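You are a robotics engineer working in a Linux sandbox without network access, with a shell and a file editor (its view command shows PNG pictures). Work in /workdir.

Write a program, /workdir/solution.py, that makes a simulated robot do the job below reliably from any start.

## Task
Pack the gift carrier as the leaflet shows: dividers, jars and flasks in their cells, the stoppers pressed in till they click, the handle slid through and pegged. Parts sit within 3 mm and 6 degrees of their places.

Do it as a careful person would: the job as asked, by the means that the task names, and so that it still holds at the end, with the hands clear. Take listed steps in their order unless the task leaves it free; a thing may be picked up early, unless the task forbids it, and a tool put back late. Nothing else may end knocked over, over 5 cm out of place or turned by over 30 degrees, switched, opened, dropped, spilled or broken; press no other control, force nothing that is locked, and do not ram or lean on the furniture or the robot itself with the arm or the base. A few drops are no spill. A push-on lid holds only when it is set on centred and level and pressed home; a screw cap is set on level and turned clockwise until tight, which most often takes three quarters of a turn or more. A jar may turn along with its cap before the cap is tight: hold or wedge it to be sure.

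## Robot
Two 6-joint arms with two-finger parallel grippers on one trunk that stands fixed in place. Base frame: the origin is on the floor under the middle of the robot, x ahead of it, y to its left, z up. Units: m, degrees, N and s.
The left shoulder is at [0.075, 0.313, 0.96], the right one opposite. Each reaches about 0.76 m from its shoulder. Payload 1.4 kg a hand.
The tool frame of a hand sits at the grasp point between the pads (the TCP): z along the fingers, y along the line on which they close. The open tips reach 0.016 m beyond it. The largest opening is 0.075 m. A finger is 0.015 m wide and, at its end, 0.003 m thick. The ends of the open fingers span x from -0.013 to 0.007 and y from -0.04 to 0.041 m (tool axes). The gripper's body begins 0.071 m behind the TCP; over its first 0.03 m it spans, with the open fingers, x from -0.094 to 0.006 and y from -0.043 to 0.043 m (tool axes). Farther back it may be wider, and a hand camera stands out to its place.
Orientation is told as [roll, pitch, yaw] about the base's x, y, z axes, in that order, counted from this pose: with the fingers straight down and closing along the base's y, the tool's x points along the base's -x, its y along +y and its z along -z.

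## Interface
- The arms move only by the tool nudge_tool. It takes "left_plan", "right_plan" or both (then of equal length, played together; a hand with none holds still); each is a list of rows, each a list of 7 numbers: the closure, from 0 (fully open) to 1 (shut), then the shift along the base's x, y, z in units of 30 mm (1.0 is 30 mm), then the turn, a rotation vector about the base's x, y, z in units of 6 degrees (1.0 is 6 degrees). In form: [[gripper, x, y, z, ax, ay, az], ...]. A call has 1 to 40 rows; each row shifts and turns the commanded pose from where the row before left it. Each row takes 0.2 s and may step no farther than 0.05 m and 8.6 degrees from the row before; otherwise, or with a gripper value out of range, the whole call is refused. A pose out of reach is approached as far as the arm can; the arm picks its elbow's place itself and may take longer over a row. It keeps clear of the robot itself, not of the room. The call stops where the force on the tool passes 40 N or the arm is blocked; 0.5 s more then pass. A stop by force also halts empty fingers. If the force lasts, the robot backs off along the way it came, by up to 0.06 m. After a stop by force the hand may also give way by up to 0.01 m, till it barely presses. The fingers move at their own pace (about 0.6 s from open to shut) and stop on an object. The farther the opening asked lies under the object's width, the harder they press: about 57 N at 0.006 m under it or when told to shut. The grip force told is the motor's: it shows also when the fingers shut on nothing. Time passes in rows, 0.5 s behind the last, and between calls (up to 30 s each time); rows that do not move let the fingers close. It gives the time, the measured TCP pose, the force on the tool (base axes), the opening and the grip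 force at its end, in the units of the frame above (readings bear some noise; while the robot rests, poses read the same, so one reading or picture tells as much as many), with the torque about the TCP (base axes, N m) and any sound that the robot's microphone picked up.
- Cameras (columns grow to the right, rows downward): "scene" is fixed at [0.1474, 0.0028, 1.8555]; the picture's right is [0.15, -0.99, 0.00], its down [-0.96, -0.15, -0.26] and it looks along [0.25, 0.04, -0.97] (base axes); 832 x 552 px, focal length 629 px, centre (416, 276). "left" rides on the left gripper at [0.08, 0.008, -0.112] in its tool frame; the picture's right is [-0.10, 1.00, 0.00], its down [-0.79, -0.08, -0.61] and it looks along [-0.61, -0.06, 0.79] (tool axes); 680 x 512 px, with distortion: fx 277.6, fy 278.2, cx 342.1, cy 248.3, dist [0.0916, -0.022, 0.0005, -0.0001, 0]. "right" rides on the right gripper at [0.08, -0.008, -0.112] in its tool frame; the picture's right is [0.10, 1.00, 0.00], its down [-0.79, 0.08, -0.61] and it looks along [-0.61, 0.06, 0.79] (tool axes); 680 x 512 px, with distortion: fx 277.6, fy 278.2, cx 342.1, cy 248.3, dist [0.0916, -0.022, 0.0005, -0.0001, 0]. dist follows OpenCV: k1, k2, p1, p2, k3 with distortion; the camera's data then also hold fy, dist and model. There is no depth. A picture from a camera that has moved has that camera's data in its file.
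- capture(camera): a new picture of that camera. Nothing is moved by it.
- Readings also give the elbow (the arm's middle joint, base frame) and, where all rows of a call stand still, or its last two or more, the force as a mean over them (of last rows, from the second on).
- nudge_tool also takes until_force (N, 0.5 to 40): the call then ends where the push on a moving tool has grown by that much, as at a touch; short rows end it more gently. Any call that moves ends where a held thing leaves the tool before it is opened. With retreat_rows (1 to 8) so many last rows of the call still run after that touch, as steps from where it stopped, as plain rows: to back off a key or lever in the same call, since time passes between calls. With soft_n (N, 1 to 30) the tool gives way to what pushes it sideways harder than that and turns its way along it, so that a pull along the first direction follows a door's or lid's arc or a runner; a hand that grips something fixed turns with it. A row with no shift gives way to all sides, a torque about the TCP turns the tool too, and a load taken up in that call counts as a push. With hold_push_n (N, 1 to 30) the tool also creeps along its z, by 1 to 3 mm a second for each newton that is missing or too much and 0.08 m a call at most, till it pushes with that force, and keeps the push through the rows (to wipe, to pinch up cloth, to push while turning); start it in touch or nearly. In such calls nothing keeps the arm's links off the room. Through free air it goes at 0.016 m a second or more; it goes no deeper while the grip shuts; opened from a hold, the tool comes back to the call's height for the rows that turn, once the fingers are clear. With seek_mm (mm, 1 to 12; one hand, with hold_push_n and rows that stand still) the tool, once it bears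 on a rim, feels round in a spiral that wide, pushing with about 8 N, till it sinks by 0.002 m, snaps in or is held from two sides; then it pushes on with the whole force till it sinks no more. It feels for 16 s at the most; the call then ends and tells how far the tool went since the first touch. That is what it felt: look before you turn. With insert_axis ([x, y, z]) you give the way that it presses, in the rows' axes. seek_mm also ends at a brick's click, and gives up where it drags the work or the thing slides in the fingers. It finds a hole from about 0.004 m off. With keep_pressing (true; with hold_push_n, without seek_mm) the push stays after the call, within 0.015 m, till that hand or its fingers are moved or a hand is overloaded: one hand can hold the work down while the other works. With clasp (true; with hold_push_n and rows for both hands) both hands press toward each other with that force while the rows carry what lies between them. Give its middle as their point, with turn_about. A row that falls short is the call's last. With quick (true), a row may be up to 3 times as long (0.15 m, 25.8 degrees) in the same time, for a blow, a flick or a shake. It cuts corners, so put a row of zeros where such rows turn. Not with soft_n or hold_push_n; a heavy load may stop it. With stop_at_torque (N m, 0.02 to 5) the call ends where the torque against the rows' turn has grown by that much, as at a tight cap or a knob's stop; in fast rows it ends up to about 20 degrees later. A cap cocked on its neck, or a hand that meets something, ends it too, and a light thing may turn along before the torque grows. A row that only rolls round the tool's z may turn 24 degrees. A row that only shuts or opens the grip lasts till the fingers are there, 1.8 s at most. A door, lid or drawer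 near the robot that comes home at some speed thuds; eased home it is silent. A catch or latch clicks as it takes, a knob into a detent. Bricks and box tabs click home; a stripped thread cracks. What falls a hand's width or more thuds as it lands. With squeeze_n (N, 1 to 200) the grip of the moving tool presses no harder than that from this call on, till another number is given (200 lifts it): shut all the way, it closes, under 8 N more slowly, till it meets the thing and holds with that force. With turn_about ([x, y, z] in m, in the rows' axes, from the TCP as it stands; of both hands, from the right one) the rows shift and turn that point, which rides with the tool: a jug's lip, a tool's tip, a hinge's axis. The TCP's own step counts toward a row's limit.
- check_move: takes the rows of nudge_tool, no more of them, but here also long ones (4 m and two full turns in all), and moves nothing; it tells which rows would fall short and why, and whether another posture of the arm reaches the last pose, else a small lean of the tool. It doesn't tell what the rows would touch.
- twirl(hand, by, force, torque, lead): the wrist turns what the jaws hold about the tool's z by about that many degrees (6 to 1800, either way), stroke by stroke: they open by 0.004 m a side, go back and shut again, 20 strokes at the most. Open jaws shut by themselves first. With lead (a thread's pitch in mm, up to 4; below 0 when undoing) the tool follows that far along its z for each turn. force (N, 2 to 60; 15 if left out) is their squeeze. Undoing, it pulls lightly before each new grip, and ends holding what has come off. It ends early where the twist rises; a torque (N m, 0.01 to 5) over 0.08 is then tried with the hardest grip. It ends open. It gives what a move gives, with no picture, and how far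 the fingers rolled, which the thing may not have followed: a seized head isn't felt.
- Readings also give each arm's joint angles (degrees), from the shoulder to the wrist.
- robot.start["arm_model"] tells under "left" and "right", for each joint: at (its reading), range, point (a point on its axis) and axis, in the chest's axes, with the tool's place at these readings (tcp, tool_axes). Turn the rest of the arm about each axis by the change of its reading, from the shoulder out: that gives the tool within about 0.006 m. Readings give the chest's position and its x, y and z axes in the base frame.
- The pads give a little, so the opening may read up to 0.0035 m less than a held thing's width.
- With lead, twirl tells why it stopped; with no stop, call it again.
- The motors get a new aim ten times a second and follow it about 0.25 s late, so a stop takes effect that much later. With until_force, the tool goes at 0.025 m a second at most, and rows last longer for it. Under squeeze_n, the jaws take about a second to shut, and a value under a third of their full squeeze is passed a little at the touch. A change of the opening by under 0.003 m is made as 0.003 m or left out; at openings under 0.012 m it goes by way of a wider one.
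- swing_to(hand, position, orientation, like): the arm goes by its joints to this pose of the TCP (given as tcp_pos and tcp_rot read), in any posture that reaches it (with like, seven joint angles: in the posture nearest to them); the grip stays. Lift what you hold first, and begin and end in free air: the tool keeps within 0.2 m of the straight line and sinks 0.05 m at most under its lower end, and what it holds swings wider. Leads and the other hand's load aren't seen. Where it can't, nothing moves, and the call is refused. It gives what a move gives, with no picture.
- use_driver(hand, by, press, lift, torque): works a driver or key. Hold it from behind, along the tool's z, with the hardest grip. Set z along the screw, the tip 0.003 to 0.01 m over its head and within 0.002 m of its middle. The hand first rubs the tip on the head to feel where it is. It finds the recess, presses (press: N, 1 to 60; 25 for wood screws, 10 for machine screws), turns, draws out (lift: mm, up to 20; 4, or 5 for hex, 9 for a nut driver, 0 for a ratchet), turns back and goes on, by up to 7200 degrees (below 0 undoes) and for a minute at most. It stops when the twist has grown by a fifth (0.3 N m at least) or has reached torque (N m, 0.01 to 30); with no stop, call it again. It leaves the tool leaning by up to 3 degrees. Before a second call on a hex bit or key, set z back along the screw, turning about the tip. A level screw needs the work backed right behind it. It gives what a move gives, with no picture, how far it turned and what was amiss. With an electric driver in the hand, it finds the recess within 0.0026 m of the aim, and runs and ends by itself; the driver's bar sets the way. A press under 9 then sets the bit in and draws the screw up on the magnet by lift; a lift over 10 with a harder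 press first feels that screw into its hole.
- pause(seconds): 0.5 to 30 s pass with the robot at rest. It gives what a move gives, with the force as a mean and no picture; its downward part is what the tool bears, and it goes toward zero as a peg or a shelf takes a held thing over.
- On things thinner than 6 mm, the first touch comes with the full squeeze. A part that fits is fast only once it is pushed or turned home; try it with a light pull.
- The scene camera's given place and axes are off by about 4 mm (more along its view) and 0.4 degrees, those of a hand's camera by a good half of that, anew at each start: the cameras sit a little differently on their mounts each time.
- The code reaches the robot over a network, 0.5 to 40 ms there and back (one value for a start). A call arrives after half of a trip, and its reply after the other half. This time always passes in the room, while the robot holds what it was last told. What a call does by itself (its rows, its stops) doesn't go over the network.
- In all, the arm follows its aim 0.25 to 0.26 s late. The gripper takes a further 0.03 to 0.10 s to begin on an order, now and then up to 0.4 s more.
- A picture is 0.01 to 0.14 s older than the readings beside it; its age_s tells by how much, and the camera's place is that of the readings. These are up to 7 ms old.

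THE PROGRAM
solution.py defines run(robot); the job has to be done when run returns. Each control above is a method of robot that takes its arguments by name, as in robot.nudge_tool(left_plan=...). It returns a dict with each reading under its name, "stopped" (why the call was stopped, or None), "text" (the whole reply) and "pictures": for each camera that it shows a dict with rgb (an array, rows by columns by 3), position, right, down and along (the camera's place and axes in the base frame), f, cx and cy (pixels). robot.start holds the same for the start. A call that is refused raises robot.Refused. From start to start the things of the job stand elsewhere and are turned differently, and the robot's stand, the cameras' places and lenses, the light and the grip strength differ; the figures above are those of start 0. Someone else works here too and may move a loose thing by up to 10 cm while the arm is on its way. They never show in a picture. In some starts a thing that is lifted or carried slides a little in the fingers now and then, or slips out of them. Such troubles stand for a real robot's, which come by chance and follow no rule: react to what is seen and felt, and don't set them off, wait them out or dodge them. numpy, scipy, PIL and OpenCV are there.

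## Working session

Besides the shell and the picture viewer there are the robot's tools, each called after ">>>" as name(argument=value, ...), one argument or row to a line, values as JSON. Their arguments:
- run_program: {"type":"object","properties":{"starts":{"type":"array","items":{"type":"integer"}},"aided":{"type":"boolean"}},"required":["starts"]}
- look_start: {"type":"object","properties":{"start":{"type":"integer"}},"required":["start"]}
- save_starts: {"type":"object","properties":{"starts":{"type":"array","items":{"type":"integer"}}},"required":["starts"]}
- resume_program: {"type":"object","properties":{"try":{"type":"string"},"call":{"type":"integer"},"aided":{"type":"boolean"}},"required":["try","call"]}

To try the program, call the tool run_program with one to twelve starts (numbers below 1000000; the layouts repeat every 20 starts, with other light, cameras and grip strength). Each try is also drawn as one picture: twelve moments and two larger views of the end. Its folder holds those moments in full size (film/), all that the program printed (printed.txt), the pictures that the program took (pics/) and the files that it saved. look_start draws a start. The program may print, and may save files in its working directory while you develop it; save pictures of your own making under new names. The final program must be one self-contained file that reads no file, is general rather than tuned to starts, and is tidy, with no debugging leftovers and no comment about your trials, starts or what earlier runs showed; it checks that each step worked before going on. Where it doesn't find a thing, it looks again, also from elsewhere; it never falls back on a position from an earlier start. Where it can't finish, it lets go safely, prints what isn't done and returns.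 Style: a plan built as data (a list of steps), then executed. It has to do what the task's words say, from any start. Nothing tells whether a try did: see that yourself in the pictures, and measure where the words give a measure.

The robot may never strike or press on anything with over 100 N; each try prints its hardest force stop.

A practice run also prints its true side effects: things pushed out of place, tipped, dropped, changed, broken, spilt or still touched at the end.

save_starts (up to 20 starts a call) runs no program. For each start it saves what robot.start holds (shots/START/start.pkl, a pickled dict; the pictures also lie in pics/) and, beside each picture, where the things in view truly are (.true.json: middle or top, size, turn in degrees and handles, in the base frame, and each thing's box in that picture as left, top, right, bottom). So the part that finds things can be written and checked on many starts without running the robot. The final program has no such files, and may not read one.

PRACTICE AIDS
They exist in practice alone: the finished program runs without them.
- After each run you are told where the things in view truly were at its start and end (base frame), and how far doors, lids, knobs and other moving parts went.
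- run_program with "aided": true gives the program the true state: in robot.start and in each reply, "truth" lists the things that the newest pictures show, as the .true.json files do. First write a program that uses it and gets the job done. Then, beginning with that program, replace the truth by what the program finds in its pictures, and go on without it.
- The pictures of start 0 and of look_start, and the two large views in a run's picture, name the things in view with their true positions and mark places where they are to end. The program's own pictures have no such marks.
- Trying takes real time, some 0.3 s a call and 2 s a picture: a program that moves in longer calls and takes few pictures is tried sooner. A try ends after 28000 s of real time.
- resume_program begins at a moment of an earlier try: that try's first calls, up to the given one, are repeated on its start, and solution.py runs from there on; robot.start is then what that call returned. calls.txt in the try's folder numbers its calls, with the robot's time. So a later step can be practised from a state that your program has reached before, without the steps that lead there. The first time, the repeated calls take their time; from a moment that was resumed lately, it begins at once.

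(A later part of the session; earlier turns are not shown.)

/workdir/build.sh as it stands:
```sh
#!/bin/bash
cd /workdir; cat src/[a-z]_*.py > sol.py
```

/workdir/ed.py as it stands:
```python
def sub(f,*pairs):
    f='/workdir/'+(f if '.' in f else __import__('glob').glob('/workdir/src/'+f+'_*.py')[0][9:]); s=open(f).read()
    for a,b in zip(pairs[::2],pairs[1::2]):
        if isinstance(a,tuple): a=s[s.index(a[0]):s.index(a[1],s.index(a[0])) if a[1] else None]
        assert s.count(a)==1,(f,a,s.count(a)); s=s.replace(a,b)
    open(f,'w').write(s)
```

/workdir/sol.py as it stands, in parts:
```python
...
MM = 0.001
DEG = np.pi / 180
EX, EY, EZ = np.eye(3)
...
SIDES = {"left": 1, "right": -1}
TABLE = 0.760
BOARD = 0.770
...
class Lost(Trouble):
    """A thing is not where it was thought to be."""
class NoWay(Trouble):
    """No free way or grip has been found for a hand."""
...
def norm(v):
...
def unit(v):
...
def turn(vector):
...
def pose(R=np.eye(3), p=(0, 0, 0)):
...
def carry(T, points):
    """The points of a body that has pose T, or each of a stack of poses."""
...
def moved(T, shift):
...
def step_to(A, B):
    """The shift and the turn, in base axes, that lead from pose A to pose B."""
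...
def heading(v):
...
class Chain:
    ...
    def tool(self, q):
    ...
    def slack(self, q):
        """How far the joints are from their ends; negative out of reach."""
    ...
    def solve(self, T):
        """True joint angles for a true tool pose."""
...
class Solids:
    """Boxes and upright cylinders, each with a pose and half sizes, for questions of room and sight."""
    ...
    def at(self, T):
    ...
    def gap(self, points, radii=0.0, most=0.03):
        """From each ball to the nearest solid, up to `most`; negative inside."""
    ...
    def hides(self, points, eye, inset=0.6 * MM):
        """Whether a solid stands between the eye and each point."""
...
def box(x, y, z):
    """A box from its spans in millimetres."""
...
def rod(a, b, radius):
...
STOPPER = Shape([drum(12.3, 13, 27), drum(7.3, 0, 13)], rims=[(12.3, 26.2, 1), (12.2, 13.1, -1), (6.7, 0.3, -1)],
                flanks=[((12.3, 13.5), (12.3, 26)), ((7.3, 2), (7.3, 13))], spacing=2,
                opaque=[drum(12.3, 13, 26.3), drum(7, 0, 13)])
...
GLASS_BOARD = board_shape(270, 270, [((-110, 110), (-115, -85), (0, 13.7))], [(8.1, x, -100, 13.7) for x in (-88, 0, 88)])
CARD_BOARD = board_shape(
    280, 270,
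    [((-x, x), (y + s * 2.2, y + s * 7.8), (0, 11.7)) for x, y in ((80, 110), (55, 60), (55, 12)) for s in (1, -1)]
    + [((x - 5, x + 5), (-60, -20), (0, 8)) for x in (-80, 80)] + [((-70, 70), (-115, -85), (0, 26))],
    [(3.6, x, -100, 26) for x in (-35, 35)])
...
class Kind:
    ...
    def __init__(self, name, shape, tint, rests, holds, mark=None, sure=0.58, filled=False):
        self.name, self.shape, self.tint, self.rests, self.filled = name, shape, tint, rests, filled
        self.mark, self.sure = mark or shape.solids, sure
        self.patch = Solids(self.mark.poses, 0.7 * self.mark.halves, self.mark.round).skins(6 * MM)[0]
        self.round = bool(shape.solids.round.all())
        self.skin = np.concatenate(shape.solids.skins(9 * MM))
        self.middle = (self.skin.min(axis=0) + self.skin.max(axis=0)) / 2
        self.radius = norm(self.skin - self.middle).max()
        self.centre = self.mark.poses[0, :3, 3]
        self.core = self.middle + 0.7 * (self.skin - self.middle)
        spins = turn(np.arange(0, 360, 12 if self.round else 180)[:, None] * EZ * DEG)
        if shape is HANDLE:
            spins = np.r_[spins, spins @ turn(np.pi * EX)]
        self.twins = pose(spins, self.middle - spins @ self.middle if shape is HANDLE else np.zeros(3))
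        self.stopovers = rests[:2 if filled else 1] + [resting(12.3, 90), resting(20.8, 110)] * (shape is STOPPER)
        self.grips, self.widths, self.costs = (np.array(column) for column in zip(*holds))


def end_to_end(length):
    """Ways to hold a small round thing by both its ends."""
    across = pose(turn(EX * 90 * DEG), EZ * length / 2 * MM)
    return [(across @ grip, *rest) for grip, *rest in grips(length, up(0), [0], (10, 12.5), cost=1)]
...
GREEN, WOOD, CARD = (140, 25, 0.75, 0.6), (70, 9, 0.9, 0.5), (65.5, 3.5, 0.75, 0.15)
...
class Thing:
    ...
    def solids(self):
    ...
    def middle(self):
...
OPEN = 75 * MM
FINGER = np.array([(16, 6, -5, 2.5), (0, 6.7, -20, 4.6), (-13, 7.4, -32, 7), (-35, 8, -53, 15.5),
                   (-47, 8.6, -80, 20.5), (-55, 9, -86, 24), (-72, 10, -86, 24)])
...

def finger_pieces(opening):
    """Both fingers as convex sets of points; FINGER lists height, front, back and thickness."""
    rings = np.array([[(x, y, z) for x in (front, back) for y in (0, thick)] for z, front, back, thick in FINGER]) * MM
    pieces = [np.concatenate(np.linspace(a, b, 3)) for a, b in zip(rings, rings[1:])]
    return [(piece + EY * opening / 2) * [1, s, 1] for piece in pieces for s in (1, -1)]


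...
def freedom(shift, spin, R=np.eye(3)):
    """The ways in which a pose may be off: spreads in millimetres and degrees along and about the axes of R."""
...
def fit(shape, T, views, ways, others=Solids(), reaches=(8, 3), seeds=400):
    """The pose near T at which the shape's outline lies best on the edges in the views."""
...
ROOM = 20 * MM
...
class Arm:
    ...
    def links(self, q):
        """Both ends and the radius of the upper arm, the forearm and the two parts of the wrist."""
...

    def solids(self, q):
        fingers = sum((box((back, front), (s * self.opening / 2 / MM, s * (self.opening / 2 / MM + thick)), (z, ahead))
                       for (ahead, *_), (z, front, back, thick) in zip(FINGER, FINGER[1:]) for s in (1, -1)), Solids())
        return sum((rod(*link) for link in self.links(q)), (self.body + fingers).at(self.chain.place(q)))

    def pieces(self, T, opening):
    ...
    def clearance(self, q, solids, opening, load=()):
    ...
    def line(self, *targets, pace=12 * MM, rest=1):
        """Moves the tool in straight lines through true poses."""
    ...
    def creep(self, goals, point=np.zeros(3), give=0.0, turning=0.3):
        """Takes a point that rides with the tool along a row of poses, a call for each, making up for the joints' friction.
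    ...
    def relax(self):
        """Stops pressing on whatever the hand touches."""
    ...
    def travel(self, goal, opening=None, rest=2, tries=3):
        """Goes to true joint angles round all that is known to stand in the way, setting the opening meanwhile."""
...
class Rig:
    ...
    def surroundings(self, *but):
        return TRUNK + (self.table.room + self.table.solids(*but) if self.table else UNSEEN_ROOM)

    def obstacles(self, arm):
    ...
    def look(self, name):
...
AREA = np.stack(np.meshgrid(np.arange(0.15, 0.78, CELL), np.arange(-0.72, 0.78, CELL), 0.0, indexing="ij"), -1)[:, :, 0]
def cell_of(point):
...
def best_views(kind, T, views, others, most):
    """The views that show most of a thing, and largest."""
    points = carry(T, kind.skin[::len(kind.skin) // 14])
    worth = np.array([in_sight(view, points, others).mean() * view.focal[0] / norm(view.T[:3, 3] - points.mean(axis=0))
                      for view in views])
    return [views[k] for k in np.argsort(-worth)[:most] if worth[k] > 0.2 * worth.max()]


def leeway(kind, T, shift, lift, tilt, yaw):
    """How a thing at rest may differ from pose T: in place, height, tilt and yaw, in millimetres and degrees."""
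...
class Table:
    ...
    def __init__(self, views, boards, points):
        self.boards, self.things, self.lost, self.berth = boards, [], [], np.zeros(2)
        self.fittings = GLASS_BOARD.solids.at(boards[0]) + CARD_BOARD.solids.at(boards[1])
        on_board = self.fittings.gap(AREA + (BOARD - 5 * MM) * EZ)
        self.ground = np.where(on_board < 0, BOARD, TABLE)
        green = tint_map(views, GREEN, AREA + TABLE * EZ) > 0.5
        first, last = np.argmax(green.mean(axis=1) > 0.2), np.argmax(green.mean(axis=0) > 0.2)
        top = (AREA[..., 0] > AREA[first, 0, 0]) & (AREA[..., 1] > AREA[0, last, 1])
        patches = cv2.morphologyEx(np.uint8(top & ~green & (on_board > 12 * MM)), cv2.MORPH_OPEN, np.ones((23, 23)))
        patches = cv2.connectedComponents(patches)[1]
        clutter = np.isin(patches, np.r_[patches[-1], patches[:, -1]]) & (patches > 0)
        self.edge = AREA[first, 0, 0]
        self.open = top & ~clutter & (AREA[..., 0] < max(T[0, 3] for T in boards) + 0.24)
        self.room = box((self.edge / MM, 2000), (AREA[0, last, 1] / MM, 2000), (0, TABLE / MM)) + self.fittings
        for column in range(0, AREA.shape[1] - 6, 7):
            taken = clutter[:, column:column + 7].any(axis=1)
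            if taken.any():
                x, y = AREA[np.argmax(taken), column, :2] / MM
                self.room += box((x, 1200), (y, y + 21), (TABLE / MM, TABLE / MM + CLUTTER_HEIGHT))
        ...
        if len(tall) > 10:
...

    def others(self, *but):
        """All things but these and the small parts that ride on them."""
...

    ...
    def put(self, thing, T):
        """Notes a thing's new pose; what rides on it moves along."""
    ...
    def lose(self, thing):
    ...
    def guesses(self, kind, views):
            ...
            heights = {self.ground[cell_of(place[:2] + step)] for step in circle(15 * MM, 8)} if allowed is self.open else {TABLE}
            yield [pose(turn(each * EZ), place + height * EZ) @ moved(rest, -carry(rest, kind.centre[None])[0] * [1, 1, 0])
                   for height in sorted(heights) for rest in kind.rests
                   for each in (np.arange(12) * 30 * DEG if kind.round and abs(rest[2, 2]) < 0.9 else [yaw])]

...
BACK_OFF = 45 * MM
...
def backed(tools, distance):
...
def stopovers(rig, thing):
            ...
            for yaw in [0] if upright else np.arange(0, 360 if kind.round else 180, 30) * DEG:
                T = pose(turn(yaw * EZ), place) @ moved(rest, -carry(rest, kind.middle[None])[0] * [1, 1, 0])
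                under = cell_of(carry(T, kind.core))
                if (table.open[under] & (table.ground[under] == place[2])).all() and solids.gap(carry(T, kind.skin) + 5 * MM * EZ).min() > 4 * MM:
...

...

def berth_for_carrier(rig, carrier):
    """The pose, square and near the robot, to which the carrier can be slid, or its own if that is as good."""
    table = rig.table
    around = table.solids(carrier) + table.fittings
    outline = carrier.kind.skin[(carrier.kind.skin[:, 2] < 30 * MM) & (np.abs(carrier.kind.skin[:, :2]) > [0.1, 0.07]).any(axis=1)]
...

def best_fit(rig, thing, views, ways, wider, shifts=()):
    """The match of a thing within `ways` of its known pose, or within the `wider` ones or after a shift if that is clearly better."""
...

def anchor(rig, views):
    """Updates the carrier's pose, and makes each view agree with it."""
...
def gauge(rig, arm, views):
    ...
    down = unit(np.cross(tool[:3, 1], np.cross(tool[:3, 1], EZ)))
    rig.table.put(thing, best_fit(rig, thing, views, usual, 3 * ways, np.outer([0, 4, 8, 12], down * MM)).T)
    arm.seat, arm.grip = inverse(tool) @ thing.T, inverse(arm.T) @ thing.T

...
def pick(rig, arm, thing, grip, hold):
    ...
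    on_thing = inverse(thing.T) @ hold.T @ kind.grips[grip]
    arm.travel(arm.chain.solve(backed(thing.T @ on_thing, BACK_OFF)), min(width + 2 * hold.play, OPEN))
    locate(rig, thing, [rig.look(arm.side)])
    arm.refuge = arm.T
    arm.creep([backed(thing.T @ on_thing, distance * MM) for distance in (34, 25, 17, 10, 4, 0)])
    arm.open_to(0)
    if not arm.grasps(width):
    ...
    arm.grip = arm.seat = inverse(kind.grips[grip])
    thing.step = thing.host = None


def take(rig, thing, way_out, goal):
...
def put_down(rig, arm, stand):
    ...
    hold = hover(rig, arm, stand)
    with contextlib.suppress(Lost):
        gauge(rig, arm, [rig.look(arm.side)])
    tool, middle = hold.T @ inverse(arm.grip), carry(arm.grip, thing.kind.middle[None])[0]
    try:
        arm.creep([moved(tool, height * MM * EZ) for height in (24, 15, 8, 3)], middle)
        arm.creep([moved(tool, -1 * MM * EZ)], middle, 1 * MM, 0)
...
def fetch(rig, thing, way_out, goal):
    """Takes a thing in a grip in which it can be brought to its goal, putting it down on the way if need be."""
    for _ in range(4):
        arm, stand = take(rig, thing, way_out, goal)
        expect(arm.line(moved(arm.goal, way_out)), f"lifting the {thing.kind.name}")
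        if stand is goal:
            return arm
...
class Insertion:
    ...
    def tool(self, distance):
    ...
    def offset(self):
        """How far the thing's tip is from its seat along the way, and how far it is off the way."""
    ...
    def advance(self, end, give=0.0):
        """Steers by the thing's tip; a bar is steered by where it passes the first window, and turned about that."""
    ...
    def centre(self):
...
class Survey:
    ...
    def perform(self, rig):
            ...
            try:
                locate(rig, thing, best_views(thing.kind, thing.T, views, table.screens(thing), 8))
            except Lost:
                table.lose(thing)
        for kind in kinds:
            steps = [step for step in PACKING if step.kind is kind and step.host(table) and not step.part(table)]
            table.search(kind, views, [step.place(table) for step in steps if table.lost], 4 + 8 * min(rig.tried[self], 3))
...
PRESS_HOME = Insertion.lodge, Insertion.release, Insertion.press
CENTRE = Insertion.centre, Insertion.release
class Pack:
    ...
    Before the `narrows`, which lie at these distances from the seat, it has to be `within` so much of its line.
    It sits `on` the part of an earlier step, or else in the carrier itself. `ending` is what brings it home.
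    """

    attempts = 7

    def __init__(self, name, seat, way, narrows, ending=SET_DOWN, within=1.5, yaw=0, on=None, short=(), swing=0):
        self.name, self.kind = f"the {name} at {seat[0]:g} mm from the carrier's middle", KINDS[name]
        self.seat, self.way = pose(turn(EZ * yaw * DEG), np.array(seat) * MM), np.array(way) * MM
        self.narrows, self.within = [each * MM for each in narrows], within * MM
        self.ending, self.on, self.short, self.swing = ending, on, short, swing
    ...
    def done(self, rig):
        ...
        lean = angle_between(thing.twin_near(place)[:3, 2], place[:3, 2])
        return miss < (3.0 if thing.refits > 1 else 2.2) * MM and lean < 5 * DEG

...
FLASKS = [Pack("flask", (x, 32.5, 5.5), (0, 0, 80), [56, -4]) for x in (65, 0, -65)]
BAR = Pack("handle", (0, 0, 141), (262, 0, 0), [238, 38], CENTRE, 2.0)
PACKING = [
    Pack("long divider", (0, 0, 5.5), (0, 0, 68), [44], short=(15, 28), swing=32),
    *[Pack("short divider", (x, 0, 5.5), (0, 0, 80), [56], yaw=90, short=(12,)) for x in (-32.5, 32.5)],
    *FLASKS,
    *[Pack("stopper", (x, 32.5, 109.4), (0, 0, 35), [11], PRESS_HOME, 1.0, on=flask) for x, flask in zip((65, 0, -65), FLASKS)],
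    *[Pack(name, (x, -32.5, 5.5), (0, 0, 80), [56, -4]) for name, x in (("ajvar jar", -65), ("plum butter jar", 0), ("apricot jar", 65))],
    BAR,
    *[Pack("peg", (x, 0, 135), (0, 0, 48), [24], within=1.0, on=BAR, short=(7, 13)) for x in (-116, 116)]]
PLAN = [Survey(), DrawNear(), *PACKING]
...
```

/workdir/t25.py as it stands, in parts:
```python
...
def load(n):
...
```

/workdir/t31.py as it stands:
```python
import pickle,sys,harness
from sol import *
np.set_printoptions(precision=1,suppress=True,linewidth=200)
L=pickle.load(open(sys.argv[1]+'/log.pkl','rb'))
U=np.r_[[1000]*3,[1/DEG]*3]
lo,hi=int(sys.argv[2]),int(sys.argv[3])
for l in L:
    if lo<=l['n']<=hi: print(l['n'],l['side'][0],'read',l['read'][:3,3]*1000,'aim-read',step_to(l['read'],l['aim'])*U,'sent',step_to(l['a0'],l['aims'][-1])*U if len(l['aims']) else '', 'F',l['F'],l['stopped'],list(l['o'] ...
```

View /workdir/runs/025_start1/film.png

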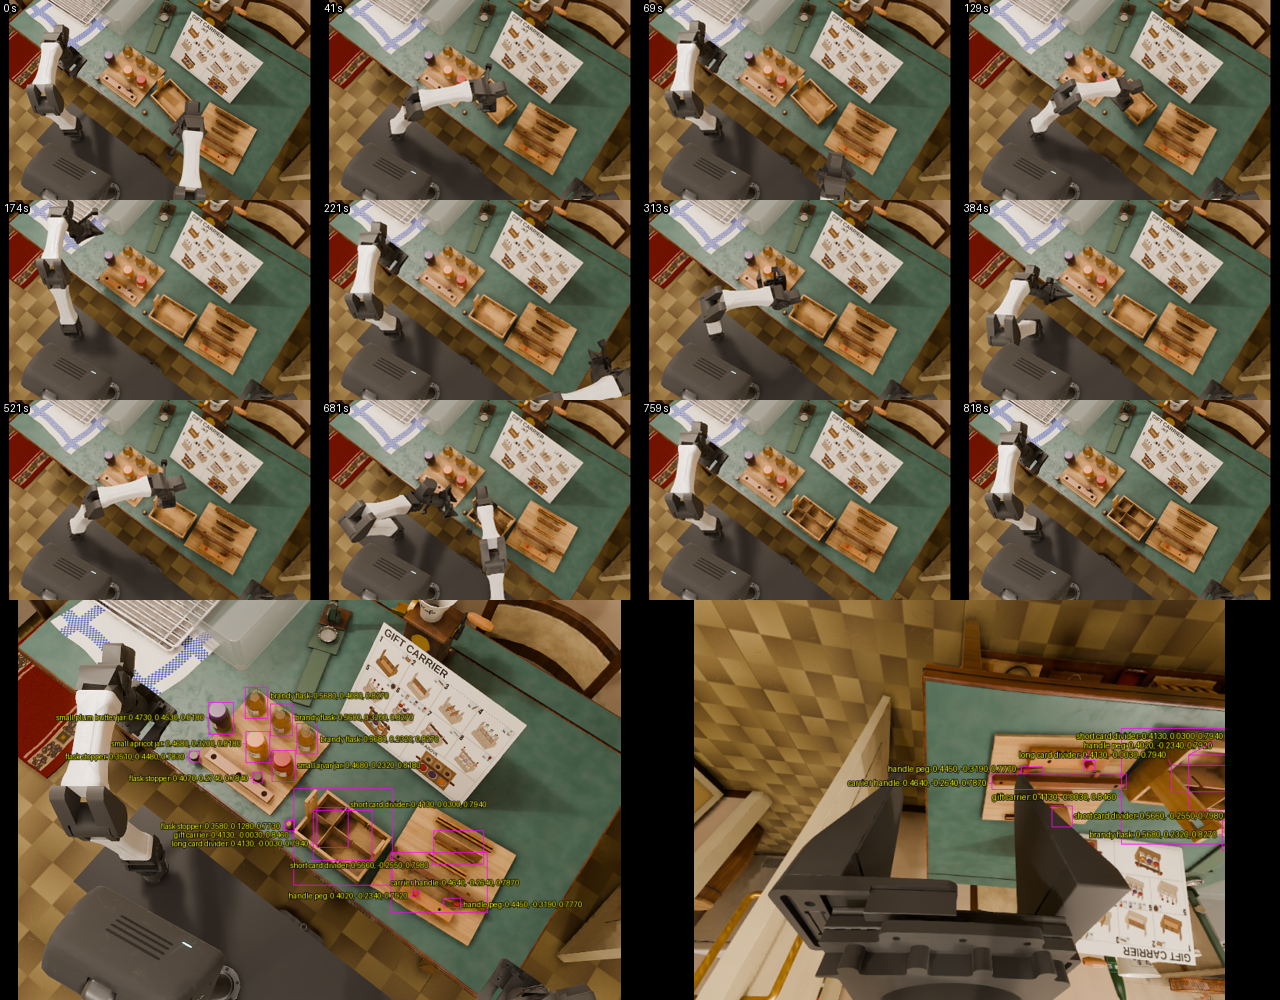

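```bash
cd /workdir; cat > p1.py <<'E'
from ed import sub
sub('h','''    def solids(self, q):
        fingers = sum((box((back, front), (s * self.opening / 2 / MM, s * (self.opening / 2 / MM + thick)), (z, ahead))
                       for (ahead, *_), (z, front, back, thick) in zip(FINGER, FINGER[1:]) for s in (1, -1)), Solids())
        return sum((rod(*link) for link in self.links(q)), (self.body + fingers).at(self.chain.place(q)))
''','''    def solids(self, q):
        return sum((rod(*link) for link in self.links(q)), (self.body + finger_solids(self.opening)).at(self.chain.place(q)))
''')
sub('e','''def finger_pieces(opening):''','''def finger_solids(opening):
    return sum((box((back, front), (s * opening / 2 / MM, s * (opening / 2 / MM + thick)), (z, ahead))
                for (ahead, *_), (z, front, back, thick) in zip(FINGER, FINGER[1:]) for s in (1, -1)), Solids())


def finger_pieces(opening):''',
'''        self.centre = self.mark.poses[0, :3, 3]
''','''        self.centre, self.probes = self.mark.poses[0, :3, 3], self.skin[::len(self.skin) // 14]
''',
'''        self.grips, self.widths, self.costs = (np.array(column) for column in zip(*holds))
''','''        self.grips, self.widths, self.costs = (np.array(column) for column in zip(*holds))

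    def put_at(self, rest, place, yaw):
        """The pose in one of the rests with the mark over a place on the ground."""
        return pose(turn(yaw * EZ), place) @ moved(rest, -carry(rest, self.centre[None])[0] * [1, 1, 0])
''')
sub('j','carry(T, kind.skin[::len(kind.skin) // 14])','carry(T, kind.probes)',
'''            yield [pose(turn(each * EZ), place + height * EZ) @ moved(rest, -carry(rest, kind.centre[None])[0] * [1, 1, 0])
                   for height in sorted(heights) for rest in kind.rests
''','''            yield [kind.put_at(rest, place + height * EZ, each) for height in sorted(heights) for rest in kind.rests
''',
'''        self.boards, self.things, self.lost, self.berth = boards, [], [], np.zeros(2)
        self.fittings = GLASS_BOARD.solids.at(boards[0]) + CARD_BOARD.solids.at(boards[1])
        on_board = self.fittings.gap(AREA + (BOARD - 5 * MM) * EZ)
        self.ground = np.where(on_board < 0, BOARD, TABLE)
''','''        self.things, self.lost, self.berth = [], [], np.zeros(2)
        self.lay(boards)
        on_board = self.fittings.gap(AREA + (BOARD - 5 * MM) * EZ)
''',
'''(0, TABLE / MM)) + self.fittings
''','''(0, TABLE / MM))
''',
'''    def others(self, *but):''','''    def lay(self, boards):
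        self.boards = boards
        self.fittings = GLASS_BOARD.solids.at(boards[0]) + CARD_BOARD.solids.at(boards[1])
        self.ground = np.where(self.fittings.gap(AREA + (BOARD - 5 * MM) * EZ) < 0, BOARD, TABLE)

    def follow_boards(self, views):
        """Notes where the boards are now, for they can be pushed."""
        self.lay([fit(shape, T, views, freedom((8, 8, 0), (0, 0, 2)), self.solids(), (24, 12, 6, 3, 2), 1500).T
                  for shape, T in zip((GLASS_BOARD, CARD_BOARD), self.boards)])

    def others(self, *but):''')
sub('i','self.table.room + self.table.solids(*but)','self.table.room + self.table.fittings + self.table.solids(*but)')
sub('k','''                T = pose(turn(yaw * EZ), place) @ moved(rest, -carry(rest, kind.middle[None])[0] * [1, 1, 0])
''','''                T = pose(turn(yaw * EZ), place) @ moved(rest, -carry(rest, kind.middle[None])[0] * [1, 1, 0])
''',
'''def berth_for_carrier(''','''def side_view(rig, arm, thing, tool):
    """Joint angles not far from a pose of the tool, from which the camera sees a thing from one side, past the shut fingers."""
    shifts = rig.draw.uniform([-60, -60, -50], [30, 60, -5], (120, 3)) * MM
    tools, points, screens = tool @ pose(p=shifts), carry(thing.T, thing.kind.probes), rig.table.screens(thing)
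    q, fingers = arm.chain.solve(tools), finger_solids(0)
    live = np.flatnonzero((arm.chain.slack(q) > 4 * DEG) & (arm.clearance(q, rig.obstacles(arm), OPEN) > 0.7 * ROOM))

    def worth(k):
        hidden = (screens + fingers.at(tools[k])).hides(points, (tools[k] @ arm.chain.mount)[:3, 3])
        return (1 - hidden.mean()) * (0.04 + abs(shifts[k, 1] + 8 * MM * SIDES[arm.side])) / (0.2 + norm(shifts[k]))

    if not len(live):
        raise NoWay(f"there is no room beside the {thing.kind.name}")
    return q[max(live, key=worth)]


def berth_for_carrier(''')
sub('l',('def best_fit(','def anchor('),'''def best_fit(rig, thing, views, ways, wider, starts=()):
    """The match of a thing within `ways` of its known pose, or within `wider` ones or near other `starts` if that is clearly better."""
    shape, screens = thing.shape, rig.table.screens(thing)
    near = fit(shape, thing.T, views, ways, screens, (8, 4, 2))
    far = max([fit(shape, thing.T, views, wider, screens, (24, 12, 6, 3, 2), 1500)]
              + [fit(shape, T, views, wider / 3, screens, (8, 4, 2)) for T in starts],
              key=lambda match: match.score * (match.count > 0.6 * near.count))
    match = far if far.score > near.score + 0.05 else near
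    if match.score < thing.kind.sure - 0.17:
        raise Lost(f"the {thing.kind.name} is not where it was")
    return match


def locate(rig, thing, views, shift=1.5, lift=0.7, tilt=None):
    """Updates the pose of a thing at rest, and gives the score. A loose card may lean, and a lying stopper may have tipped."""
    kind, T, starts = thing.kind, thing.T, ()
    spin = 50 / (kind.radius / MM)
    ways = leeway(kind, T, shift, lift, spin / 2 if tilt is None else tilt, spin)
    if kind.tint is CARD and tilt is None:
        ways = np.c_[ways, np.r_[0, 0, 0, 3 * DEG * T[:3, 0]]]
    if kind.shape is STOPPER and abs(T[2, 2]) < 0.8:
        place = np.r_[thing.middle[:2], rig.table.ground[cell_of(thing.middle)]]
        starts = [moved(kind.put_at(rest, place, heading(T[:3, 2])), step * MM * unit(T[:3, 2] * [1, 1, 0]))
                  for rest in kind.rests if abs(rest[2, 2]) < 0.8 for step in range(-15, 16, 5)]
    match = best_fit(rig, thing, views, ways, 3 * ways, starts)
    rig.table.put(thing, match.T)
    return match.score


def look_aside(rig, arm, thing, tool):
    """The views, one or none, that can be had of a thing from beside a pose of the tool."""
    with contextlib.suppress(NoWay):
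        arm.travel(side_view(rig, arm, thing, tool), 0.0)
        return [rig.look(arm.side)]
    return []


''','''    rig.table.put(thing, best_fit(rig, thing, views, usual, 3 * ways, np.outer([0, 4, 8, 12], down * MM)).T)
''','''    rig.table.put(thing, best_fit(rig, thing, views, usual, 3 * ways, [moved(thing.T, slid * MM * down) for slid in (0, 4, 8, 12)]).T)
''')
sub('m','''    arm.travel(arm.chain.solve(backed(thing.T @ on_thing, BACK_OFF)), min(width + 2 * hold.play, OPEN))
    locate(rig, thing, [rig.look(arm.side)])
''','''    before, near = thing.T, backed(thing.T @ on_thing, BACK_OFF)
    views = look_aside(rig, arm, thing, near)
    arm.travel(arm.chain.solve(near), min(width + 2 * hold.play, OPEN))
    locate(rig, thing, views + [rig.look(arm.side)])
    if norm(step_to(before @ on_thing, thing.T @ on_thing) / np.repeat([20 * MM, 15 * DEG], 3)) > 1:
        raise NoWay(f"the {kind.name} lies otherwise than it did")
''','''    thing.step = thing.host = None
''','''    thing.step = thing.host = None
    arm.relax()
''','''    locate(rig, thing, [rig.look(arm.side)])


def set_aside''','''    locate(rig, thing, [rig.look(arm.side), *look_aside(rig, arm, thing, arm.T)])


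def set_aside''',
'''        for _ in range(4):
            if abs(self.offset()[0] - self.short) > 1.3 * MM:
                self.advance(self.short - 0.7 * MM, 1 * MM)
''','''        """Sets the thing down; a vessel is raised and set down anew till it lands in the middle of its cell."""
        for left in range(6, 0, -1):
            along, aside = self.offset()
            if abs(along - self.short) > 1.3 * MM:
                self.advance(self.short - 0.7 * MM, 1 * MM)
            elif self.thing.kind.filled and aside > 0.9 * MM and left > 1:
                self.arm.line(self.tool(9 * MM), rest=0)
                self.arm.creep([self.tool(height * MM) for height in (5.5, 2.5, -0.5)], self.point)
''')
sub('n','''        table = rig.table
        kinds = [''','''        else:
            rig.table.follow_boards(views)
        table = rig.table
        kinds = [''','''            try:
                locate(rig, thing, best_views(thing.kind, thing.T, views, table.screens(thing), 8))
            except Lost:
                table.lose(thing)
''','''            with contextlib.suppress(Lost):
                if locate(rig, thing, best_views(thing.kind, thing.T, views, table.screens(thing), 8)) > thing.kind.sure - 0.04:
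                    continue
            table.lose(thing)
''',
'''    It sits `on` the part of an earlier step, or else in the carrier itself. `ending` is what brings it home.
''','''    It sits `on` the part of an earlier step, or else in the carrier itself. `ending` is what brings it home.
    It is put in anew if it is then seen more than `near` from its seat.
''',
'within=1.5, yaw=0, on=None, short=(), swing=0):','within=1.5, near=1.8, yaw=0, on=None, short=(), swing=0):',
'self.narrows, self.within = [each * MM for each in narrows], within * MM','self.narrows, self.within, self.near = [each * MM for each in narrows], within * MM, near * MM',
'miss < (3.0 if thing.refits > 1 else 2.2) * MM and','miss < min(self.near + 0.3 * MM * thing.refits, 3 * MM) and',
'[238, 38], CENTRE, 2.0)','[238, 38], CENTRE, within=2.0, near=2.0)',
'[44], short=(15, 28), swing=32)','[44], near=3, short=(15, 28), swing=32)',
'[56], yaw=90, short=(12,))','[56, 44], within=1.2, near=3, yaw=90, short=(12,))',
'[11], PRESS_HOME, 1.0, on=flask)','[11], PRESS_HOME, within=1.0, on=flask)',
'[24], within=1.0, on=BAR','[24], within=1.0, near=2.5, on=BAR')
E
python p1.py; ./build.sh; grep -n "self.room" sol.py; sed -n 1,60p src/d_shape.py
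```

```text
1409:        self.room = box((self.edge / MM, 2000), (AREA[0, last, 1] / MM, 2000), (0, TABLE / MM))
1414:                self.room += box((x, 1200), (y, y + 21), (TABLE / MM, TABLE / MM + CLUTTER_HEIGHT))
1418:            self.room += box((low[0] - 15, 1200), (low[1] - 50, high[1] + 50), (TABLE / MM, high[2] + 60))
1419:        self.open &= self.room.gap(AREA + (TABLE + 0.1) * EZ) > 0
# ---------------------------------------------------------------- shapes

class Solids:
    """Boxes and upright cylinders, each with a pose and half sizes, for questions of room and sight."""

    def __init__(self, poses=(), halves=(), round_=()):
        self.poses = np.reshape(poses, (-1, 4, 4))
        self.halves = np.reshape(halves, (-1, 3))
        self.round = np.array(round_, bool)

    def __add__(self, other):
        return Solids(np.r_[self.poses, other.poses], np.r_[self.halves, other.halves], np.r_[self.round, other.round])

    def at(self, T):
        return Solids(T @ self.poses, self.halves, self.round)

    def gap(self, points, radii=0.0, most=0.03):
        """From each ball to the nearest solid, up to `most`; negative inside."""
        flat = np.ascontiguousarray(points.reshape(-1, 3).T, np.float32)
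        radii = np.broadcast_to(np.float32(radii), points.shape[:-1]).ravel()
        least = np.full(len(radii), most, np.float32)
        low, high = flat - (radii + most), flat + (radii + most)
        extents = (np.abs(self.poses[:, :3, :3]) @ self.halves[..., None])[..., 0]
        starts, ends = np.float32(self.poses[:, :3, 3] - extents), np.float32(self.poses[:, :3, 3] + extents)
        within = (starts < high.max(axis=1, initial=-9)) & (ends > low.min(axis=1, initial=9))
        for k in np.flatnonzero(within.all(axis=1)):
            near = np.flatnonzero((low[2] < ends[k, 2]) & (low[1] < ends[k, 1]) & (high[1] > starts[k, 1])
                                  & (low[0] < ends[k, 0]) & (high[0] > starts[k, 0]))
            T, half = np.float32(self.poses[k]), np.float32(self.halves[k])
            local = T[:3, :3].T @ (flat[:, near] - T[:3, 3:])
            if self.round[k]:
                out = np.array([np.hypot(local[0], local[1]) - half[0], np.abs(local[2]) - half[2]])
            else:
                out = np.abs(local) - half[:, None]
            gap = np.sqrt(np.sum(np.maximum(out, 0) ** 2, axis=0)) + np.minimum(out.max(axis=0), 0)
            least[near] = np.minimum(least[near], gap - radii[near])
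        return least.reshape(points.shape[:-1])

    def skins(self, spacing):
        """Points on the surface of each solid."""
        skins = []
        for T, half, is_round in zip(self.poses, self.halves, self.round):
            x, y, z = (np.linspace(-h, h, int(2 * h / spacing) + 2) for h in half)
            if is_round:
                points = np.array([(*p, h) for p in circle(half[0], int(6.3 * half[0] / spacing) + 8) for h in z])
            else:
                points = np.array(list(itertools.product(x, y, z)))
                points = points[(np.abs(points) == half).any(axis=1)]
            skins.append(carry(T, points))
        return skins

    def hides(self, points, eye, inset=0.6 * MM):
        """Whether a solid stands between the eye and each point."""
        middle = points.mean(axis=0)
        apart = self.poses[:, :3, 3] - middle
        along = np.clip(apart @ (eye - middle) / dot(eye - middle, eye - middle), 0, 1)
        near = norm(apart - along[:, None] * (eye - middle)) < norm(self.halves) + norm(points - middle).max()
        back, is_round = inverse(self.poses[near]), self.round[near]
        start = np.moveaxis(carry(back, points), -1, 0).copy()
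        way = np.moveaxis(carry(back, eye[None]), -1, 0) - start + 1e-12
```

```bash
cd /workdir; python - <<'E'
from ed import sub
sub('n','''                if locate(rig, thing, best_views(thing.kind, thing.T, views, table.screens(thing), 8)) > thing.kind.sure - 0.04:
                    continue
''','''                score = locate(rig, thing, best_views(thing.kind, thing.T, views, table.screens(thing), 8))
                if score > thing.kind.sure - 0.04 or thing is table.carrier:
                    continue
''')
E
./build.sh; echo '{"troubles":6,"until":4}' > cfg.json
```

```text
(no output)
```

>>> run_program(
  starts=[21],
  aided=true,
)

```text
start 21: the program ran to its end; ended at 369 s after 239 calls; force stops 0; side effects: none; picture: runs/026_start21/film.png
truly, at the start (base frame, m): gift carrier middle [0.493, 0.04, 0.846], turned -101.0 degrees; long card divider middle [0.601, -0.252, 0.798], turned -85.0 degrees; carrier handle middle [0.452, -0.265, 0.787], turned -85.0 degrees; small ajvar jar middle [0.468, 0.232, 0.818], turned -90.0 degrees; brandy flask middle [0.568, 0.408, 0.827], turned -90.0 degrees; small plum butter jar middle [0.473, 0.453, 0.818], turned -126.0 degrees; brandy flask middle [0.568, 0.32, 0.827], turned -90.0 degrees; small apricot jar middle [0.468, 0.32, 0.818], turned -90.0 degrees; brandy flask middle [0.568, 0.232, 0.827], turned -90.0 degrees; short card divider middle [0.552, -0.256, 0.798], turned -85.0 degrees; handle peg middle [0.389, -0.235, 0.792], turned -85.0 degrees; short card divider middle [0.504, -0.26, 0.798], turned -85.0 degrees; handle peg middle [0.425, -0.321, 0.777], turned 19.0 degrees; flask stopper middle [0.351, 0.448, 0.783], turned 162.0 degrees; flask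 stopper middle [0.407, 0.274, 0.784], turned -5.0 degrees; flask stopper middle [0.358, 0.128, 0.773], turned -71.0 degrees
truly, at the end (base frame, m): gift carrier middle [0.417, -0.007, 0.846], turned -85.0 degrees; long card divider middle [0.417, -0.008, 0.794], turned -85.0 degrees; carrier handle middle [0.452, -0.265, 0.787], turned -85.0 degrees; small ajvar jar middle [0.468, 0.232, 0.818], turned -90.0 degrees; brandy flask middle [0.568, 0.408, 0.827], turned -90.0 degrees; small plum butter jar middle [0.473, 0.453, 0.818], turned -126.0 degrees; brandy flask middle [0.568, 0.32, 0.827], turned -90.0 degrees; small apricot jar middle [0.468, 0.32, 0.818], turned -90.0 degrees; brandy flask middle [0.455, -0.071, 0.823], turned -176.0 degrees; short card divider middle [0.42, -0.04, 0.794], turned 5.0 degrees; handle peg middle [0.39, -0.235, 0.792], turned -85.0 degrees; short card divider middle [0.414, 0.025, 0.794], turned -175.0 degrees; handle peg middle [0.423, -0.322, 0.777], turned 19.0 degrees; flask stopper middle [0.351, 0.448, 0.783], turned 162.0 degrees; flask stopper middle [0.358, 0.128, 0.773], turned -71.0 degrees; divider board middle [0.492, -0.261, 0.778], turned -85.0 degrees
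0@80 the way leads out of reach line<fetch
undone [4, 5, 6, 7, 8, 9, 10, 11, 12, 13, 14] calls 239 real 356
```

```bash
cd /workdir; cut -c1-190 runs/026_start21/dev.txt
```

```text
   0 STEP -2 finding the parts
  50 done -2 t 99 real 95 
  50 STEP -1 drawing the carrier ne
  50  pick carrier left at 490.5 43.6 846.1 up 1.00 grip -64.5 -67.6 46.0 lean -0 tilt 0 cost 0.3 play 7.5
  54    fit carrier ll 0.66 n866 d -0.3 0.5 0.4 -0.1 0.1 -0.2 
  60    creep l 1.9/2 0.8/1 0.6/1 0.4/-0 0.5/-1 0.5/0 lead 0.0 0.1 -2.0 F -0.5 0.6 1.1
  62    opening 7.7 53.1
  67    fit carrier ls 0.61 n681 d 1.8 -1.3 0.1 -0.0 0.0 -0.1 
  67 done -1 t 144 real 121 
  67 STEP 0 the long divider at 0 
  67  pick long divider right at 596.3 -249.4 797.8 up 1.00 grip -49.9 0.0 50.0 lean -7 tilt 12 cost 2.8 play 7.5
  72    fit long divider rr 0.45 n344 d 0.6 0.1 0.5 0.0 -0.1 0.1 err -0.5 -0.4 0.2 tilt 0/0
  78    creep r 2.3/4 2.5/1 0.9/1 0.3/1 0.6/0 0.4/-1 lead 0.6 1.2 -3.1 F -3.0 -1.2 1.8
  80    opening 2.0 52.5
  80 TROUBLE NoWay the way leads out of reach line<fetch
Trying again: the way leads out of reach
  83 NOT done 0 t 166 real 139 
  83 STEP 0 the long divider at 0 
  87    fit carrier rl 0.61 n773 d 1.4 0.4 -0.1 -0.0 0.0 0.1 
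  87    fit long divider rl 0.77 n211 d 0.7 1.0 2.6 -0.0 0.0 -0.2 err -0.1 -0.4 -0.2 tilt 1/1
  93    creep r 0.4/-2 2.1/-2 1.8/0 0.5/-1 0.4/-0 0.9/-1 lead -1.9 0.9 -1.7 F -3.3 -1.3 -0.2
  95    fit carrier rl 0.73 n836 d -0.1 -0.1 -0.1 -0.0 0.0 0.1 
  95    fit long divider rl 0.78 n142 d 0.3 0.6 -0.4 0.1 0.1 -0.3 err 0.2 0.5 -0.4 tilt 0/0
 107    creep r 2.7/2 1.8/1 1.4/0 0.8/0 0.3g-0 0.7g-0 0.5g1 0.7g0 0.6g-0 0.9g0 1.4g-0 0.8g-0 lead 1.6 0.5 -3.4 F -0.5 -0.5 2.3
 111    fit carrier rl 0.63 n768 d 0.5 -0.5 -0.1 -0.0 -0.0 0.2 
 111    fit long divider rl 0.51 n230 d -0.6 -0.7 0.5 0.1 2.3 0.2 err -1.1 -0.2 0.1 tilt 2/0
 112 done 0 t 205 real 187 mine 0.1 -1.1 0.6 | true 0.0 0.0 0.5 tilt 0
 112 STEP 1 the short divider at -
 112  pick short divider right at 498.5 -256.9 797.5 up 1.00 grip -28.2 0.0 50.0 lean -14 tilt 14 cost 0.6 play 7.5
 116    fit short divider rr 0.71 n243 d -0.6 0.8 -0.2 0.1 -2.5 -0.1 err -3.2 0.0 -0.6 tilt 2/2
 122    creep r 2.0/-1 1.4/1 0.6/2 1.0/3 0.4/1 0.5/-1 lead -0.6 1.5 -2.7 F -2.1 -0.4 0.8
 124    opening 2.0 53.0
 129    fit carrier rl 0.62 n1095 d -1.2 2.3 0.1 0.0 0.0 0.3 
 129    fit short divider rl 0.71 n132 d -0.5 0.1 1.5 0.1 0.4 -0.0 err -0.4 -0.3 -0.2 tilt 0/1
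 133    creep r 1.9/1 0.9/2 0.6/-0 1.2/1 lead -1.1 0.4 -1.8 F 0.9 0.8 1.5
 136    fit carrier rl 0.62 n1070 d 0.8 -1.1 0.2 0.0 -0.0 -0.0 
 136    fit short divider rl 0.69 n130 d 0.2 -0.1 -0.2 -0.1 -0.2 -0.1 err -0.5 -0.6 0.0 tilt 0/0
 153    creep r 1.2/-2 1.3/-1 1.4/2 0.4/-0 0.8g1 0.3g1 0.5g1 0.4/1 0.7g-0 0.4g1 0.5g-0 0.7g-0 0.7g1 0.8g0 0.7g-1 1.4g1 0.7g1 lead -0.7 0.9 -3.3 F -0.7 -0.7 1.7
 157    fit carrier rl 0.57 n839 d -0.4 0.9 0.2 0.0 -0.0 -0.0 
 157    fit short divider rl 0.73 n147 d -0.9 0.8 0.4 -0.3 -0.1 0.3 err -0.3 0.2 -0.3 tilt 0/0
 158 done 1 t 262 real 247 mine 0.1 -0.6 0.2 | true 0.4 -0.2 0.5 tilt 0
 158 STEP 2 the short divider at 3
 158  pick short divider right at 547.1 -253.3 797.6 up 1.00 grip 27.8 0.0 50.0 lean -14 tilt 14 cost 1.0 play 7.5
 162    fit short divider rr 0.59 n224 d 1.5 -2.0 1.1 -0.0 -0.3 -0.5 err -0.8 -4.3 0.4 tilt 2/0 BAD
 168    creep r 1.7/4 0.8/1 1.1/2 0.2/0 0.2/1 1.0/0 lead -0.5 -2.6 -3.2 F -0.6 0.9 1.6
 170    opening 2.0 53.4
 175    fit carrier rl 0.57 n744 d 0.8 -1.2 0.2 0.0 0.0 -0.1 
 175    fit short divider rl 0.74 n177 d -1.1 0.1 -0.3 -0.0 -0.2 0.1 err -0.2 0.2 0.4 tilt 1/1
 192    creep r 1.9/1 0.4/2 1.4/0 1.3/1 0.9g0 0.7g-0 0.8g0 0.7/-0 0.2g-2 0.3g-0 0.4g1 0.5g1 0.2g-0 0.6g-0 0.6g-0 0.4g-0 0.2g0 lead -0.7 1.7 -2.4 F -4.9 -3.9 2.0
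 196    fit carrier rl 0.63 n687 d -0.8 1.7 0.8 0.0 0.0 0.1 
 196    fit short divider rl 0.72 n194 d -1.6 1.6 1.0 -0.1 -0.0 -0.2 err -2.0 0.5 -0.3 tilt 0/0
 197 done 2 t 316 real 300 mine 0.1 -0.7 0.2 | true 0.7 1.1 0.5 tilt 0
 197 STEP 3 the flask at 65 mm fro
 197  pick flask left at 567.3 235.8 826.8 up 1.00 grip 0.4 0.0 100.3 lean -42 tilt 41 cost 0.5 play 7.5
 202    fit flask ll 0.58 n362 d -3.1 0.2 -0.0 -0.4 0.2 0.0 err -1.1 -1.5 -1.6 tilt 1/0
 208    creep l 0.9/0 1.3/0 0.5/1 0.6/-1 1.1/0 0.5/1 lead 1.0 -0.0 0.2 F -4.7 0.4 1.5
 210    opening 23.6 52.8
 215    fit carrier lr 0.61 n500 d -0.8 0.1 -1.0 -0.1 0.0 -0.1 
 215    fit flask lr 0.55 n278 d 0.0 -1.3 -0.6 -0.1 0.2 0.0 err -0.0 -0.2 -0.3 tilt 1/1
 227    creep l 9.7/-8 2.1/4 2.4/-1 0.5/1 0.5g-3 1.3g-0 0.1g1 1.4g2 0.7g2 1.4g2 0.4g0 0.7g-0 lead 0.3 -5.7 4.4 F 3.4 -2.0 -1.2
 229    fit carrier lr 0.63 n487 d 0.4 -0.2 -0.0 0.0 0.0 0.1 
 229    fit flask lr 0.59 n232 d -0.0 -0.6 -0.3 0.1 -0.1 -0.0 err -0.8 -0.1 -0.7 tilt 0/0
 234    creep l 0.4/1 0.6/1 0.7/-0 0.1/1 0.8g1 lead 0.7 -5.1 2.3 F 0.2 -0.3 -1.5
 238    fit carrier lr 0.63 n531 d 0.3 0.0 -0.0 0.0 0.0 0.0 
 238    fit flask lr 0.60 n261 d 0.4 -1.6 0.0 0.3 -0.0 -0.0 err -0.1 0.2 0.0 tilt 0/0
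 239 done 3 t 369 real 356 mine 1.7 -0.1 0.0 | true 2.0 -0.2 -0.0 tilt 0
```

```bash
cd /workdir; cat > ov.py <<'E'
"""ov.py out run:file:idx,idx ... : cells of overlay sheets side by side"""
import sys,cv2,numpy as np
cells=[]
for a in sys.argv[1:]:
    run,f,idx=a.split(':'); im=cv2.imread(f'runs/{run}/ov_{f}.jpg'); w=im.shape[1]//6; h=260 if im.shape[0]>=259 else im.shape[0]
    for k in map(int,idx.split(',')):
        c=im[k//6*h:k//6*h+h,k%6*w:k%6*w+w]; c=c[:,:np.flatnonzero(c.max(axis=(0,2))>25).max()+1]; cells.append(cv2.copyMakeBorder(c,0,260-c.shape[0],0,3,0))
o=np.hstack(cells); cv2.imwrite('v/x.jpg',cv2.resize(o,None,fx=1.4,fy=1.4) if o.shape[1]<900 else o)
E
python ov.py 026_start21:0_67:0,1 026_start21:2_158:0,1 026_start21:0_83:4,5
```

```text
(no output)
```

View /workdir/v/x.jpg

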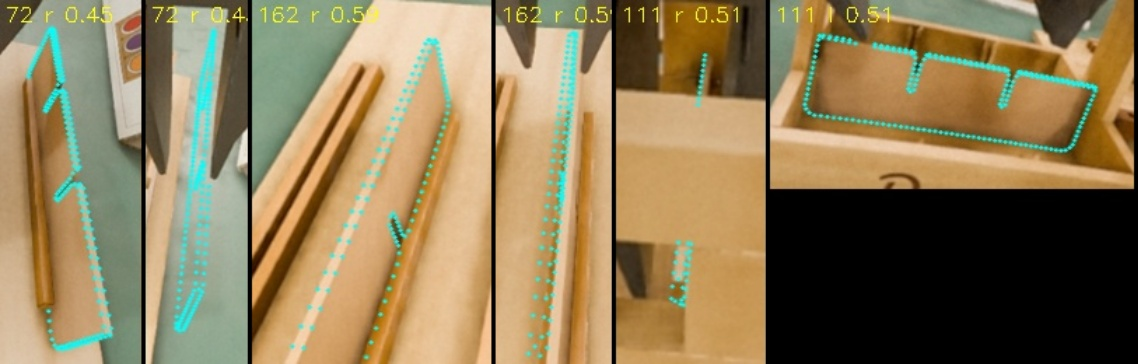

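```bash
cd /workdir; ls runs/026_start21/pics | sed -n 57,76p | tr '\n' ' '; OMP_NUM_THREADS=1 python t31.py runs/026_start21 68 81 | cut -c1-200; python - <<'E'
import cv2,glob,json,numpy as np
fs=sorted(glob.glob('runs/026_start21/pics/*_right.png'))[13:15]; print(fs)
for f in fs: print(json.load(open(f[:-3]+'json')))
cv2.imwrite('v/x.jpg',np.hstack([cv2.imread(f) for f in fs]))
E
```

```text
067_left.json 067_left.png 069_left.json 069_left.png 083_left.json 083_left.png 084_scene.json 084_scene.png 088_right.json 088_right.png 090_right.json 090_right.png 106_right.json 106_right.png 107_left.json 107_left.png 115_right.json 115_right.png 116_left.json 116_left.png 68 l read [ 265.5  464.  1035.1] aim-read [ 1.6 -1.4 -0.2 -0.1 -1.   0.3] sent [-73.7 411.3 182.5  -6.7  -8.8  83. ] F [1.9, 2.7, 2.3] None []
69 r read [ 536.4 -284.6  871.3] aim-read [ 1.   1.1 -0.4  0.  -0.5  0.5] sent [ 266.9  186.3 -160.8   -8.4   -2.8   99.1] F [-7.3, -0.3, -0.9] None []
71 r read [ 598.2 -302.5  855.3] aim-read [ 3.2 -0.1  4.6  0.4 -1.5  0.6] sent [ 64.1 -19.1 -11.    0.1  -0.   -0. ] F [8.2, 0.4, -0.8] None []
73 r read [ 605.1 -301.3  854.3] aim-read [-1.3  0.2 -4.7  0.4 -0.   0.5] sent [  2.4   1.5 -10.3   0.   -0.1   0.1] F [-1.1, 0.2, 2.0] None []
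74 r read [ 602.9 -300.9  841.3] aim-read [ 1.4  0.9 -2.9  0.5 -0.4  0.6] sent [  0.5   1.2 -11.2   0.1  -0.    0.2] F [-0.4, -0.2, 1.3] None []
75 r read [ 605.5 -299.5  833.9] aim-read [ 1.7  1.1 -3.4  0.6 -0.4  0.7] sent [ 2.9  1.6 -7.9  0.1 -0.1  0.1] F [-3.4, -0.9, 0.4] None []
76 r read [ 607.9 -298.2  827.2] aim-read [ 1.2  1.  -3.9  0.7 -0.4  0.7] sent [ 1.8  1.2 -7.2  0.1 -0.1  0.1] F [-1.3, -0.3, 2.0] None []
77 r read [ 609.3 -297.5  820.7] aim-read [ 0.7  1.2 -3.7  0.6 -0.4  0.7] sent [ 0.9  0.9 -6.3  0.1 -0.1  0.1] F [-0.7, 0.3, 1.3] None []
78 r read [ 609.8 -296.9  815.8] aim-read [ 0.5  1.3 -2.8  0.5 -0.5  0.8] sent [ 0.3  0.7 -4.1  0.  -0.   0.1] F [-3.0, -1.2, 1.8] None []
79 r read [ 607.6 -297.2  813.9] aim-read [ 2.7  1.6 -0.9  0.7 -0.8  0.8] sent  F [1.6, -1.4, 3.9] None []
80 r read [ 607.9 -297.4  814.3] aim-read [-0.3  0.2 -0.4 -0.   0.  -0. ] sent [-2.7 -1.6  0.9 -0.7  0.8 -0.8] F [-6.1, -1.6, -0.1] None []
81 r read [ 607.8 -297.4  814.4] aim-read [-0.2  0.2 -0.5 -0.   0.  -0. ] sent  F [-5.2, -1.1, 0.4] None []
['runs/026_start21/pics/088_right.png', 'runs/026_start21/pics/090_right.png']
{'position': [0.5466, -0.3738, 0.9757], 'right': [-0.9588, -0.2591, -0.1163], 'down': [-0.2673, 0.6851, 0.6778], 'along': [-0.096, 0.6809, -0.7261], 'f': 277.6, 'cx': 342.1, 'cy': 248.3, 'fy': 278.2, 'dist': [0.0916, -0.022, 0.0005, -0.0001, 0], 'model': 'radial', 'age_s': 0.019}
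{'position': [0.6098, -0.3915, 0.9596], 'right': [-0.9611, -0.2578, -0.1], 'down': [-0.2553, 0.6884, 0.679], 'along': [-0.1062, 0.678, -0.7273], 'f': 277.6, 'cx': 342.1, 'cy': 248.3, 'fy': 278.2, 'dist': [0.0916, -0.022, 0.0005, -0.0001, 0], 'model': 'radial', 'age_s': 0.048}
```

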